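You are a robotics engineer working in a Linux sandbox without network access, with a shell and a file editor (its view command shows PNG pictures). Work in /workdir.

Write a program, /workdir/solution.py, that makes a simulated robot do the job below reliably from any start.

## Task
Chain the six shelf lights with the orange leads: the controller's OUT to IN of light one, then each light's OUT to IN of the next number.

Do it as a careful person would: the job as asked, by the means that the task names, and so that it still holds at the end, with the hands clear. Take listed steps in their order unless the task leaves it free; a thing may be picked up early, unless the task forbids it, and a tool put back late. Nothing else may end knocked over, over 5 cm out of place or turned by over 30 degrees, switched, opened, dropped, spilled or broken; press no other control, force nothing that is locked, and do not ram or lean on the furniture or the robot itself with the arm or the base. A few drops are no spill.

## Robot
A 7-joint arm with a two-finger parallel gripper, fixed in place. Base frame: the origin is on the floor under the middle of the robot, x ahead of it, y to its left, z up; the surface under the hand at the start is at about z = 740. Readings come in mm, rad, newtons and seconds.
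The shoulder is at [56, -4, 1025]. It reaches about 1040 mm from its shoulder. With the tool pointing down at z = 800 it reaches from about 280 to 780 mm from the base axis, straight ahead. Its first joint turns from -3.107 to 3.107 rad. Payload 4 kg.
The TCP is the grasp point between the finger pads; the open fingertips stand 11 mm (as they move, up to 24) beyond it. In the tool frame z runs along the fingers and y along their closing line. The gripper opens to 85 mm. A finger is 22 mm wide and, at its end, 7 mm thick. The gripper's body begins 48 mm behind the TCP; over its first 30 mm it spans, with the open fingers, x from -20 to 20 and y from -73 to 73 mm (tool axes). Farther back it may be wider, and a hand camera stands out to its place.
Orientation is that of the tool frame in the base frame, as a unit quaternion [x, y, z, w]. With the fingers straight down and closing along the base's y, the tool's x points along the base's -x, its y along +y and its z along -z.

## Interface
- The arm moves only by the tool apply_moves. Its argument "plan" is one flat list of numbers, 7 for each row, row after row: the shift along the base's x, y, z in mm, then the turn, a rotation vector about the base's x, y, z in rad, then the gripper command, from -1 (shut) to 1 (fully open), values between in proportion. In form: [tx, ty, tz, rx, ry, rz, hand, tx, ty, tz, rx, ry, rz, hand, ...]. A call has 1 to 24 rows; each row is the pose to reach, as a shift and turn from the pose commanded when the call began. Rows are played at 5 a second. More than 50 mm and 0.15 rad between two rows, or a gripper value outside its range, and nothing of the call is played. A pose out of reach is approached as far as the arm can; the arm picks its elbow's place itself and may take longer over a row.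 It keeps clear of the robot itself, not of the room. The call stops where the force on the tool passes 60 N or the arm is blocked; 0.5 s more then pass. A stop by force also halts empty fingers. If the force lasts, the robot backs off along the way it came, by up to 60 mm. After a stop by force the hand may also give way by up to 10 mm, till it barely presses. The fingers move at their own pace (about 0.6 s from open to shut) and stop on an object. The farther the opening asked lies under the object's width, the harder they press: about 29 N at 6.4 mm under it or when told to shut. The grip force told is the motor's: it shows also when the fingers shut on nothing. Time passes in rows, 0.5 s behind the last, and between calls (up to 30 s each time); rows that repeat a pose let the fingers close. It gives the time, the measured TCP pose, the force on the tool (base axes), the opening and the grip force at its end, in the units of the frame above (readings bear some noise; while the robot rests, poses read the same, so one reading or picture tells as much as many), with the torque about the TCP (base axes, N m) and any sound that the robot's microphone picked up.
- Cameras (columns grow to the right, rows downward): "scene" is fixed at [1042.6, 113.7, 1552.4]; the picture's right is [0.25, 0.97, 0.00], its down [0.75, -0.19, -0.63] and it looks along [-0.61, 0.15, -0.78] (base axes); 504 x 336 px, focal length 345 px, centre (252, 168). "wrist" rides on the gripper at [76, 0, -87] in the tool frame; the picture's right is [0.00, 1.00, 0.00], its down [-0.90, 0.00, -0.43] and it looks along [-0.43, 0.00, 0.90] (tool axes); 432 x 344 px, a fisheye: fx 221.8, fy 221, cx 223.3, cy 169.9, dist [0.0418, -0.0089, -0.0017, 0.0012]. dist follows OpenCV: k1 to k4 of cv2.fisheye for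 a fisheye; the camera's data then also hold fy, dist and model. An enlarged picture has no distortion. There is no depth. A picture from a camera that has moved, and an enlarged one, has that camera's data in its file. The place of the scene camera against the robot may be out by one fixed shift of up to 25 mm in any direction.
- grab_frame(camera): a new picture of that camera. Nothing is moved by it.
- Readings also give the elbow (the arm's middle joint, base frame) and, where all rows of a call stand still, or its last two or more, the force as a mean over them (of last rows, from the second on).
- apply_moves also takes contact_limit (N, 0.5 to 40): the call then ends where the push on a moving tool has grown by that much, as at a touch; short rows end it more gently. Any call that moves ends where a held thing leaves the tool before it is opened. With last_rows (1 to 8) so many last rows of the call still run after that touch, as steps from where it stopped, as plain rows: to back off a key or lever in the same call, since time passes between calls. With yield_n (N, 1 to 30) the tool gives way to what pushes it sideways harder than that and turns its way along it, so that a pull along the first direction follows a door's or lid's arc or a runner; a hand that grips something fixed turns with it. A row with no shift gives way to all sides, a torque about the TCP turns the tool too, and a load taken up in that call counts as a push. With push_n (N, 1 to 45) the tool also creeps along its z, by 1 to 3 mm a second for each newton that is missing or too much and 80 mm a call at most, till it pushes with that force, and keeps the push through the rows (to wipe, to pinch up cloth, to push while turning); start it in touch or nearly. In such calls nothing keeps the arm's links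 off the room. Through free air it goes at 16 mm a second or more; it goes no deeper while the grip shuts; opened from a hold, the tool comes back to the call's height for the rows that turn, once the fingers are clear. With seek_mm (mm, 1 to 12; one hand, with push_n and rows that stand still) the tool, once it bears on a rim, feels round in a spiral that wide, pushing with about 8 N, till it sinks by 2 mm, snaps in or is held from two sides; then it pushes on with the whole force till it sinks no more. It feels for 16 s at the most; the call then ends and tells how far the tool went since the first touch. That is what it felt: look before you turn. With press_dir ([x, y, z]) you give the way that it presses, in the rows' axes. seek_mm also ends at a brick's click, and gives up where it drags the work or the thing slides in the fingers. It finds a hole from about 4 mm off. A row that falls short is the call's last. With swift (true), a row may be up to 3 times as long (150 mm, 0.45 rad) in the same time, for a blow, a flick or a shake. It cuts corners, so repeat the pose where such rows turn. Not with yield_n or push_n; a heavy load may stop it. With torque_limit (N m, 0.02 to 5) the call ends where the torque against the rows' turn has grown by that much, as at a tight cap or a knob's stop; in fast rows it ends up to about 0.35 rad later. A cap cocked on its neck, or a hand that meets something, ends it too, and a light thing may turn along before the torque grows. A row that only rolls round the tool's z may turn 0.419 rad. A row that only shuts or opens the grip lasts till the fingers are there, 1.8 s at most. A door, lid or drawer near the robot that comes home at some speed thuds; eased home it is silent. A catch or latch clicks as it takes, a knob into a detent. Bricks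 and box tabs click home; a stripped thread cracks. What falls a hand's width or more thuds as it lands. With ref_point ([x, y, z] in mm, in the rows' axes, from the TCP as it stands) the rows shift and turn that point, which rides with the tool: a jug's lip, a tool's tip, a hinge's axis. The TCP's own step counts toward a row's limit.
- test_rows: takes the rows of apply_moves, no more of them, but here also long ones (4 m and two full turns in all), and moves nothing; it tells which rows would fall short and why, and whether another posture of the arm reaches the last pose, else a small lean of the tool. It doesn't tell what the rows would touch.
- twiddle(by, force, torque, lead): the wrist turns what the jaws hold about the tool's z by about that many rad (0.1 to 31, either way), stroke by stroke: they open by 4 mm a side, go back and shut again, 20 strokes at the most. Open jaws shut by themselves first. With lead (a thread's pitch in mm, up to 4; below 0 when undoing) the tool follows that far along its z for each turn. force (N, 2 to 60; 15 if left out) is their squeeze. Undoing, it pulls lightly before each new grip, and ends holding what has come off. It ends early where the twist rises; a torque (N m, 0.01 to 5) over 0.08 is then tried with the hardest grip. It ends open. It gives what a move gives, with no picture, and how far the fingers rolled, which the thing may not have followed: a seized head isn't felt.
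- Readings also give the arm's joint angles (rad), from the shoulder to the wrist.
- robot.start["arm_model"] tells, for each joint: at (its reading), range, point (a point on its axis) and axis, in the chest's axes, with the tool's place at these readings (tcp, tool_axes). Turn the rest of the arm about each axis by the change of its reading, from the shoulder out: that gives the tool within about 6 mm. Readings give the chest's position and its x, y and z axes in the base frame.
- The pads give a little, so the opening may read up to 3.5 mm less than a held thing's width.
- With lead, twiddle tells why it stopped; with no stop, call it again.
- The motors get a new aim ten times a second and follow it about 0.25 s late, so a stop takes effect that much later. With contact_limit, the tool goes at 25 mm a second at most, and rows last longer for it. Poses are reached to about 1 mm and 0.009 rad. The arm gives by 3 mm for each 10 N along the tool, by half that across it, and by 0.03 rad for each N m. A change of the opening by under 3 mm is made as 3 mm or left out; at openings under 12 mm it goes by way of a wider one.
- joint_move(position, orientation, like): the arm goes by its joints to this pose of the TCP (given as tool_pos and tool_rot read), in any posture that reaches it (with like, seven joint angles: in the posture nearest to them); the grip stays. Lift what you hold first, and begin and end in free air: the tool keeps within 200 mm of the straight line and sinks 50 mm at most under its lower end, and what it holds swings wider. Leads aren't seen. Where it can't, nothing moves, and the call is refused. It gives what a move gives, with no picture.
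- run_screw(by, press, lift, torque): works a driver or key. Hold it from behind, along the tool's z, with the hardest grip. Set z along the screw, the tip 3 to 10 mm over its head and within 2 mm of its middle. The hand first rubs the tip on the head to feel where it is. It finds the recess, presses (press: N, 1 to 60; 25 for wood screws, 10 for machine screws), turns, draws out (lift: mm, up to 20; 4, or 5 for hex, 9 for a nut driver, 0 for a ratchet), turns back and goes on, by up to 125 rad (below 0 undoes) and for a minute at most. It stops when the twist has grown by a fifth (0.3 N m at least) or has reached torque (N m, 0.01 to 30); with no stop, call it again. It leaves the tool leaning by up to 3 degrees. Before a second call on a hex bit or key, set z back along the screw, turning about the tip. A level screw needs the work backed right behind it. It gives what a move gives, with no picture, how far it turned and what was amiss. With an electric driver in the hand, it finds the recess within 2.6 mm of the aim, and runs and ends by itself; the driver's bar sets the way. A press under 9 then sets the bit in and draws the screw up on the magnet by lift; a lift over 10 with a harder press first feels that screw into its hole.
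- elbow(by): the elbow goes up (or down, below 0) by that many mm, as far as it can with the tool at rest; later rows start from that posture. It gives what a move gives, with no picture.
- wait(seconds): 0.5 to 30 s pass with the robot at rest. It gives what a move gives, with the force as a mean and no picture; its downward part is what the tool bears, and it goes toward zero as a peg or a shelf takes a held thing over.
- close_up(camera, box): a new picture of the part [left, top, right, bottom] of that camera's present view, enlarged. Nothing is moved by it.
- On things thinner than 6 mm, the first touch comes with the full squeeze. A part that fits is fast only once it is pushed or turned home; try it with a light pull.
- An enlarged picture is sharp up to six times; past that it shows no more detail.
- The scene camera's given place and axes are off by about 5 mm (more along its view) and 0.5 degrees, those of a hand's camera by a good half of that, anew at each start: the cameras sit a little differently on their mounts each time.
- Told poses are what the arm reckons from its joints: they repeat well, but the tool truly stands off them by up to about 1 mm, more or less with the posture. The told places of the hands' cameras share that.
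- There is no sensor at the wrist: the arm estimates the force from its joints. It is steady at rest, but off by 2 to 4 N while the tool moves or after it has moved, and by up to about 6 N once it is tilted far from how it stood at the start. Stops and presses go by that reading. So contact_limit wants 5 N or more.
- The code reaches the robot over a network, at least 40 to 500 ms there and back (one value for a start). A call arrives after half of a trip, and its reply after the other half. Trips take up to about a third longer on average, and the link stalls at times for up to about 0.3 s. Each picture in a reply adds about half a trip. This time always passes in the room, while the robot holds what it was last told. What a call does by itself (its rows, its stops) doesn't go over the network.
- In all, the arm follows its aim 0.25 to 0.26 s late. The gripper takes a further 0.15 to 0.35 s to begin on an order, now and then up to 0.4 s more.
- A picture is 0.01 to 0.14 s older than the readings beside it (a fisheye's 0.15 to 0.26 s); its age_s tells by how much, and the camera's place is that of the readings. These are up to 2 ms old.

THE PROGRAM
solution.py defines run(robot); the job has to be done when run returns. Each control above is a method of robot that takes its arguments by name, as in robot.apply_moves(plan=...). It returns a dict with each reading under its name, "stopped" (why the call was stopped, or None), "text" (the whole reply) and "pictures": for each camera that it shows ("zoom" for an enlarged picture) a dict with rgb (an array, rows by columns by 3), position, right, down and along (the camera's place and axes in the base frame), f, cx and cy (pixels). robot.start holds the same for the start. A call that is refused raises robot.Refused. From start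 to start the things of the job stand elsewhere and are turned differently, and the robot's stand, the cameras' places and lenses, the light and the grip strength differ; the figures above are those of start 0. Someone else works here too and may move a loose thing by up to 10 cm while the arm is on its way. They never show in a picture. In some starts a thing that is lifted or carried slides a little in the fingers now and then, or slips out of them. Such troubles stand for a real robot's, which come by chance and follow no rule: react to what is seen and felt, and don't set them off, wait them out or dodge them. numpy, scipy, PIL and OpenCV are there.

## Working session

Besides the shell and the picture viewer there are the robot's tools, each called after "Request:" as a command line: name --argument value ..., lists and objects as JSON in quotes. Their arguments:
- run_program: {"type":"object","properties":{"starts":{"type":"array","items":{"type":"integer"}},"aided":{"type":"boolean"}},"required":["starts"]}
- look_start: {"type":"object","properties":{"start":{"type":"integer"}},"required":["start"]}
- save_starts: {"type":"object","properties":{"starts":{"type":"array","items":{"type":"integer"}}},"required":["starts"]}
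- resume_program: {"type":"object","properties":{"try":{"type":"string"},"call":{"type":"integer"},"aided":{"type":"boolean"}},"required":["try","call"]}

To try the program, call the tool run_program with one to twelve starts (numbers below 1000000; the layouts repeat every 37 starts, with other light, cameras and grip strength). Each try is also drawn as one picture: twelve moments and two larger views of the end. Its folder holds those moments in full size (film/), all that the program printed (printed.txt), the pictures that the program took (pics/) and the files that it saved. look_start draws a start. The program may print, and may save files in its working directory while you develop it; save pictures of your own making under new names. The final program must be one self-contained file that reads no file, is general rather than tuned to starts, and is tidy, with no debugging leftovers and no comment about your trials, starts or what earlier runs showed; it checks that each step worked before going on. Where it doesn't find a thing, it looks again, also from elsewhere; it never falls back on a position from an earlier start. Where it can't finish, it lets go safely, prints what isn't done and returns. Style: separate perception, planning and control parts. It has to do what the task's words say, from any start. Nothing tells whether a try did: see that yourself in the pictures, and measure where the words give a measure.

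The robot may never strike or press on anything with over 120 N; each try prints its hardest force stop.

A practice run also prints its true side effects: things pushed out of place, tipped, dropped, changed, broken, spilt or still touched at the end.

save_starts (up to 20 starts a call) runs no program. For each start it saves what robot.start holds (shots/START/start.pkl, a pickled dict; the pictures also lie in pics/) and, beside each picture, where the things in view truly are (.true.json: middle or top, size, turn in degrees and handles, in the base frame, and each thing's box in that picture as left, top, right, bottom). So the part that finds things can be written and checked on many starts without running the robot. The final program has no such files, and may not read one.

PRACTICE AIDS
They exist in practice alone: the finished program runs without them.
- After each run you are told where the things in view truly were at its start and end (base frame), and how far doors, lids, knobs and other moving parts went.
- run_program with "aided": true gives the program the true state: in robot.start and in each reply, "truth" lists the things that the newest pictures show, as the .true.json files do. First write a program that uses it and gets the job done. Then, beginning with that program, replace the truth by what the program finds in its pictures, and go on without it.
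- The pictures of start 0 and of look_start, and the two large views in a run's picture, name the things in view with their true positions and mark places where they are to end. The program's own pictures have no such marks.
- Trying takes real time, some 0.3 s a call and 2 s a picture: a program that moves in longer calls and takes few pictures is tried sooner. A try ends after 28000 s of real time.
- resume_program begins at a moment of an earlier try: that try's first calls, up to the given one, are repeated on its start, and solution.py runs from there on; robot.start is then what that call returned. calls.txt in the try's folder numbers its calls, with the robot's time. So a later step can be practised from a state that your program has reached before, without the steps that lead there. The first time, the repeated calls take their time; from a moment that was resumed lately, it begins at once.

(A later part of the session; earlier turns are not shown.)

Request:
run_program --starts '[0,1,3,5,7,8]' --aided true

```text
start 0: the program ran to its end; ended at 134 s after 101 calls; force stops 1, the hardest at 79 N; side effects: none; picture: runs/011_start0/film.png
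truly, at the start (base frame, mm): orange lead middle [291.0, 507.0, 744.0]; orange plug middle [199.0, 395.0, 746.0], turned -39.0 degrees; orange plug middle [383.0, 618.0, 746.0], turned -39.0 degrees; orange lead middle [331.0, 235.0, 744.0]; orange plug middle [424.0, 124.0, 746.0], turned 40.0 degrees; orange plug middle [238.0, 346.0, 746.0], turned 40.0 degrees; orange lead middle [367.0, 261.0, 744.0]; orange plug middle [467.0, 157.0, 746.0], turned 44.0 degrees; orange plug middle [267.0, 366.0, 746.0], turned 44.0 degrees; orange lead middle [397.0, 282.0, 744.0]; orange plug middle [496.0, 176.0, 746.0], turned 43.0 degrees; orange plug middle [298.0, 388.0, 746.0], turned 43.0 degrees; orange lead middle [658.0, 202.0, 744.0]; orange plug middle [553.0, 103.0, 746.0], turned -47.0 degrees; orange plug middle [763.0, 302.0, 746.0], turned -47.0 degrees; orange lead middle [780.0, 233.0, 744.0]
truly, at the end (base frame, mm): orange lead middle [291.0, 507.0, 744.0]; orange plug middle [199.0, 395.0, 746.0], turned -39.0 degrees; orange plug middle [383.0, 618.0, 746.0], turned -39.0 degrees; orange lead middle [331.0, 235.0, 744.0]; orange plug middle [424.0, 124.0, 746.0], turned 40.0 degrees; orange plug middle [238.0, 346.0, 746.0], turned 40.0 degrees; orange lead middle [367.0, 261.0, 744.0]; orange plug middle [467.0, 157.0, 746.0], turned 44.0 degrees; orange plug middle [267.0, 366.0, 746.0], turned 44.0 degrees; orange lead middle [369.0, 586.0, 787.0]; orange plug middle [255.0, 528.0, 746.0], turned -48.0 degrees; orange plug middle [455.0, 583.0, 790.0], turned -137.0 degrees; orange lead middle [658.0, 202.0, 744.0]; orange plug middle [553.0, 103.0, 746.0], turned -47.0 degrees; orange plug middle [763.0, 302.0, 746.0], turned -47.0 degrees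; orange lead middle [780.0, 233.0, 744.0]
[anchor ^ 1], self.bench.obstacles(lead.plugs[1])))
    ~~~~~~~~~~~~~~^^^^^^^^^^^^^^^^^^^^^^^^^^^^^^^^^^^^^^^^^^^^^^^^^^^^^^^^^^^^^^^^^^^^^^^^^^^^^^^^^^^^^^^^^^
  File "solution.py", line 1597, in carry_out
    raise StepFailed("no plug can be reached")
<run_path>.StepFailed: no plug can be reached

real 165 sim 132.6 [0, 0, 0, 0, 0, 0] ['133:no plug can be reached']

start 1: the program ran to its end; ended at 127 s after 105 calls; force stops 0; side effects: none; picture: runs/011_start1/film.png
truly, at the start (base frame, mm): orange lead middle [327.0, 523.0, 744.0]; orange plug middle [219.0, 427.0, 746.0], turned -48.0 degrees; orange plug middle [434.0, 620.0, 746.0], turned -48.0 degrees; orange lead middle [410.0, 227.0, 744.0]; orange plug middle [514.0, 127.0, 746.0], turned 46.0 degrees; orange plug middle [307.0, 328.0, 746.0], turned 46.0 degrees; orange lead middle [441.0, 255.0, 744.0]; orange plug middle [549.0, 159.0, 746.0], turned 48.0 degrees; orange plug middle [333.0, 351.0, 746.0], turned 48.0 degrees; orange lead middle [462.0, 297.0, 744.0]; orange plug middle [565.0, 195.0, 746.0], turned 45.0 degrees; orange plug middle [360.0, 399.0, 746.0], turned 45.0 degrees; orange lead middle [765.0, 251.0, 744.0]; orange plug middle [658.0, 153.0, 746.0], turned -47.0 degrees; orange plug middle [872.0, 349.0, 746.0], turned -47.0 degrees; orange lead middle [725.0, 185.0, 744.0]
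truly, at the end (base frame, mm): orange lead middle [451.0, 616.0, 788.0]; orange plug middle [326.0, 598.0, 748.0], turned -65.0 degrees; orange plug middle [525.0, 578.0, 789.0], turned -157.0 degrees; orange lead middle [410.0, 227.0, 744.0]; orange plug middle [514.0, 127.0, 746.0], turned 46.0 degrees; orange plug middle [307.0, 328.0, 746.0], turned 46.0 degrees; orange lead middle [441.0, 255.0, 744.0]; orange plug middle [549.0, 159.0, 746.0], turned 48.0 degrees; orange plug middle [333.0, 351.0, 746.0], turned 48.0 degrees; orange lead middle [462.0, 297.0, 744.0]; orange plug middle [565.0, 195.0, 746.0], turned 45.0 degrees; orange plug middle [360.0, 399.0, 746.0], turned 45.0 degrees; orange lead middle [765.0, 251.0, 744.0]; orange plug middle [658.0, 153.0, 746.0], turned -47.0 degrees; orange plug middle [872.0, 349.0, 746.0], turned -47.0 degrees; orange lead middle [725.0, 185.0, 744.0]
[anchor ^ 1], self.bench.obstacles(lead.plugs[1])))
    ~~~~~~~~~~~~~~^^^^^^^^^^^^^^^^^^^^^^^^^^^^^^^^^^^^^^^^^^^^^^^^^^^^^^^^^^^^^^^^^^^^^^^^^^^^^^^^^^^^^^^^^^
  File "solution.py", line 1597, in carry_out
    raise StepFailed("no plug can be reached")
<run_path>.StepFailed: no plug can be reached

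real 150 sim 125.6 [0, 0, 0, 0, 0, 0] ['126:no plug can be reached']

start 3: the program ran to its end; ended at 156 s after 96 calls; force stops 1, the hardest at 60 N; side effects: none; picture: runs/011_start3/film.png
truly, at the start (base frame, mm): orange lead middle [343.0, 497.0, 744.0]; orange plug middle [238.0, 397.0, 746.0], turned -47.0 degrees; orange plug middle [449.0, 596.0, 746.0], turned -47.0 degrees; orange lead middle [497.0, 154.0, 744.0]; orange plug middle [585.0, 39.0, 746.0], turned 39.0 degrees; orange plug middle [428.0, 280.0, 746.0], turned 22.0 degrees; orange lead middle [441.0, 221.0, 744.0]; orange plug middle [547.0, 122.0, 746.0], turned 45.0 degrees; orange plug middle [340.0, 324.0, 746.0], turned 39.0 degrees; orange lead middle [519.0, 225.0, 744.0]; orange plug middle [623.0, 125.0, 746.0], turned 46.0 degrees; orange plug middle [414.0, 325.0, 746.0], turned 46.0 degrees; orange lead middle [851.0, 202.0, 744.0]; orange plug middle [725.0, 130.0, 746.0], turned -60.0 degrees; orange plug middle [975.0, 277.0, 746.0], turned -58.0 degrees; orange lead middle [772.0, 81.0, 744.0]
truly, at the end (base frame, mm): orange lead middle [477.0, 569.0, 788.0]; orange plug middle [357.0, 536.0, 748.0], turned -56.0 degrees; orange plug middle [558.0, 541.0, 789.0], turned -147.0 degrees; orange lead middle [497.0, 154.0, 744.0]; orange plug middle [585.0, 39.0, 746.0], turned 39.0 degrees; orange plug middle [428.0, 280.0, 746.0], turned 22.0 degrees; orange lead middle [441.0, 221.0, 744.0]; orange plug middle [547.0, 122.0, 746.0], turned 45.0 degrees; orange plug middle [340.0, 324.0, 746.0], turned 39.0 degrees; orange lead middle [519.0, 225.0, 744.0]; orange plug middle [623.0, 125.0, 746.0], turned 46.0 degrees; orange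 plug middle [414.0, 325.0, 746.0], turned 46.0 degrees; orange lead middle [851.0, 202.0, 744.0]; orange plug middle [725.0, 130.0, 746.0], turned -60.0 degrees; orange plug middle [975.0, 277.0, 746.0], turned -58.0 degrees; orange lead middle [772.0, 81.0, 744.0]
[anchor ^ 1], self.bench.obstacles(lead.plugs[1])))
    ~~~~~~~~~~~~~~^^^^^^^^^^^^^^^^^^^^^^^^^^^^^^^^^^^^^^^^^^^^^^^^^^^^^^^^^^^^^^^^^^^^^^^^^^^^^^^^^^^^^^^^^^
  File "solution.py", line 1597, in carry_out
    raise StepFailed("no plug can be reached")
<run_path>.StepFailed: no plug can be reached

real 179 sim 152.8 [0, 0, 0, 0, 0, 0] ['153:no plug can be reached']

start 5: the program ran to its end; ended at 157 s after 104 calls; force stops 0; side effects: none; picture: runs/011_start5/film.png
truly, at the start (base frame, mm): orange lead middle [244.0, 545.0, 744.0]; orange plug middle [120.0, 471.0, 746.0], turned -59.0 degrees; orange plug middle [369.0, 619.0, 746.0], turned -59.0 degrees; orange lead middle [327.0, 253.0, 744.0]; orange plug middle [429.0, 151.0, 746.0], turned 45.0 degrees; orange plug middle [225.0, 355.0, 746.0], turned 45.0 degrees; orange lead middle [354.0, 275.0, 744.0]; orange plug middle [458.0, 174.0, 746.0], turned 46.0 degrees; orange plug middle [251.0, 376.0, 746.0], turned 46.0 degrees; orange lead middle [378.0, 310.0, 744.0]; orange plug middle [481.0, 207.0, 746.0], turned 45.0 degrees; orange plug middle [276.0, 412.0, 746.0], turned 45.0 degrees; orange lead middle [606.0, 165.0, 744.0]; orange plug middle [495.0, 72.0, 746.0], turned -50.0 degrees; orange plug middle [718.0, 258.0, 746.0], turned -50.0 degrees; orange lead middle [762.0, 228.0, 744.0]
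truly, at the end (base frame, mm): orange lead middle [393.0, 609.0, 789.0]; orange plug middle [273.0, 578.0, 748.0], turned -55.0 degrees; orange plug middle [472.0, 579.0, 788.0], turned -141.0 degrees; orange lead middle [327.0, 253.0, 744.0]; orange plug middle [429.0, 151.0, 746.0], turned 45.0 degrees; orange plug middle [225.0, 355.0, 746.0], turned 45.0 degrees; orange lead middle [354.0, 275.0, 744.0]; orange plug middle [458.0, 174.0, 746.0], turned 46.0 degrees; orange plug middle [251.0, 376.0, 746.0], turned 46.0 degrees; orange lead middle [378.0, 310.0, 744.0]; orange plug middle [481.0, 207.0, 746.0], turned 45.0 degrees; orange plug middle [276.0, 412.0, 746.0], turned 45.0 degrees; orange lead middle [606.0, 165.0, 744.0]; orange plug middle [495.0, 72.0, 746.0], turned -50.0 degrees; orange plug middle [718.0, 258.0, 746.0], turned -50.0 degrees; orange lead middle [762.0, 228.0, 744.0]
[anchor ^ 1], self.bench.obstacles(lead.plugs[1])))
    ~~~~~~~~~~~~~~^^^^^^^^^^^^^^^^^^^^^^^^^^^^^^^^^^^^^^^^^^^^^^^^^^^^^^^^^^^^^^^^^^^^^^^^^^^^^^^^^^^^^^^^^^
  File "solution.py", line 1597, in carry_out
    raise StepFailed("no plug can be reached")
<run_path>.StepFailed: no plug can be reached

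real 178 sim 153.3 [0, 0, 0, 0, 0, 0] ['153:no plug can be reached']

start 7: the program ran to its end; ended at 134 s after 95 calls; force stops 0; side effects: none; picture: runs/011_start7/film.png
truly, at the start (base frame, mm): orange lead middle [282.0, 573.0, 744.0]; orange plug middle [195.0, 458.0, 746.0], turned -37.0 degrees; orange plug middle [370.0, 688.0, 746.0], turned -37.0 degrees; orange lead middle [350.0, 287.0, 744.0]; orange plug middle [444.0, 177.0, 746.0], turned 40.0 degrees; orange plug middle [257.0, 398.0, 746.0], turned 40.0 degrees; orange lead middle [363.0, 335.0, 744.0]; orange plug middle [466.0, 233.0, 746.0], turned 45.0 degrees; orange plug middle [261.0, 438.0, 746.0], turned 45.0 degrees; orange lead middle [392.0, 366.0, 744.0]; orange plug middle [501.0, 271.0, 746.0], turned 49.0 degrees; orange plug middle [284.0, 462.0, 746.0], turned 49.0 degrees; orange lead middle [629.0, 281.0, 745.0]; orange plug middle [515.0, 191.0, 746.0], turned -50.0 degrees; orange plug middle [746.0, 365.0, 748.0], turned -55.0 degrees; orange lead middle [728.0, 358.0, 744.0]
truly, at the end (base frame, mm): orange lead middle [392.0, 673.0, 786.0]; orange plug middle [281.0, 614.0, 747.0], turned -48.0 degrees; orange plug middle [471.0, 663.0, 789.0], turned -151.0 degrees; orange lead middle [350.0, 287.0, 744.0]; orange plug middle [444.0, 177.0, 746.0], turned 40.0 degrees; orange plug middle [257.0, 398.0, 746.0], turned 40.0 degrees; orange lead middle [363.0, 335.0, 744.0]; orange plug middle [466.0, 233.0, 746.0], turned 45.0 degrees; orange plug middle [261.0, 438.0, 746.0], turned 45.0 degrees; orange lead middle [392.0, 366.0, 744.0]; orange plug middle [501.0, 271.0, 746.0], turned 49.0 degrees; orange plug middle [284.0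, 462.0, 746.0], turned 49.0 degrees; orange lead middle [629.0, 281.0, 745.0]; orange plug middle [515.0, 191.0, 746.0], turned -50.0 degrees; orange plug middle [746.0, 365.0, 748.0], turned -55.0 degrees; orange lead middle [728.0, 358.0, 744.0]
[anchor ^ 1], self.bench.obstacles(lead.plugs[1])))
    ~~~~~~~~~~~~~~^^^^^^^^^^^^^^^^^^^^^^^^^^^^^^^^^^^^^^^^^^^^^^^^^^^^^^^^^^^^^^^^^^^^^^^^^^^^^^^^^^^^^^^^^^
  File "solution.py", line 1597, in carry_out
    raise StepFailed("no plug can be reached")
<run_path>.StepFailed: no plug can be reached

real 143 sim 131.6 [0, 0, 0, 0, 0, 0] ['132:no plug can be reached']

start 8: the program ran to its end; ended at 388 s after 191 calls; force stops 0; side effects: lc lead1 b is still touched; picture: runs/011_start8/film.png
truly, at the start (base frame, mm): orange lead middle [362.0, 486.0, 744.0]; orange plug middle [264.0, 379.0, 746.0], turned -43.0 degrees; orange plug middle [460.0, 592.0, 746.0], turned -43.0 degrees; orange lead middle [492.0, 166.0, 744.0]; orange plug middle [586.0, 56.0, 746.0], turned 40.0 degrees; orange plug middle [399.0, 276.0, 746.0], turned 40.0 degrees; orange lead middle [442.0, 228.0, 744.0]; orange plug middle [548.0, 130.0, 746.0], turned 47.0 degrees; orange plug middle [337.0, 327.0, 746.0], turned 46.0 degrees; orange lead middle [518.0, 214.0, 744.0]; orange plug middle [619.0, 111.0, 746.0], turned 45.0 degrees; orange plug middle [416.0, 317.0, 746.0], turned 45.0 degrees; orange lead middle [779.0, 220.0, 744.0]; orange plug middle [678.0, 117.0, 746.0], turned -44.0 degrees; orange plug middle [880.0, 324.0, 746.0], turned -44.0 degrees; orange lead middle [870.0, 167.0, 744.0]
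truly, at the end (base frame, mm): orange lead middle [491.0, 595.0, 786.0]; orange plug middle [373.0, 563.0, 746.0], turned -63.0 degrees; orange plug middle [562.0, 560.0, 798.0], turned -162.0 degrees; orange lead middle [492.0, 166.0, 744.0]; orange plug middle [586.0, 56.0, 746.0], turned 40.0 degrees; orange plug middle [399.0, 276.0, 746.0], turned 40.0 degrees; orange lead middle [442.0, 228.0, 744.0]; orange plug middle [548.0, 130.0, 746.0], turned 47.0 degrees; orange plug middle [337.0, 327.0, 746.0], turned 46.0 degrees; orange lead middle [518.0, 214.0, 744.0]; orange plug middle [619.0, 111.0, 746.0], turned 45.0 degrees; orange plug middle [416.0, 317.0, 746.0], turned 45.0 degrees; orange lead middle [779.0, 220.0, 744.0]; orange plug middle [678.0, 117.0, 746.0], turned -44.0 degrees; orange plug middle [880.0, 324.0, 746.0], turned -44.0 degrees; shelf light board middle [611.0, 388.0, 761.0], turned -41.0 degrees
ard, self.table, fixed))
  File "solution.py", line 1600, in carry_out
    self.hand.push_home(held, plan.socket)
    ~~~~~~~~~~~~~~~~~~~^^^^^^^^^^^^^^^^^^^
  File "solution.py", line 1520, in push_home
    raise StepFailed("the plug did not snap in")
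<run_path>.StepFailed: the plug did not snap in

real 419 sim 387.0 [0, 0, 0, 0, 0, 0] ['387:the plug did not snap in']
```

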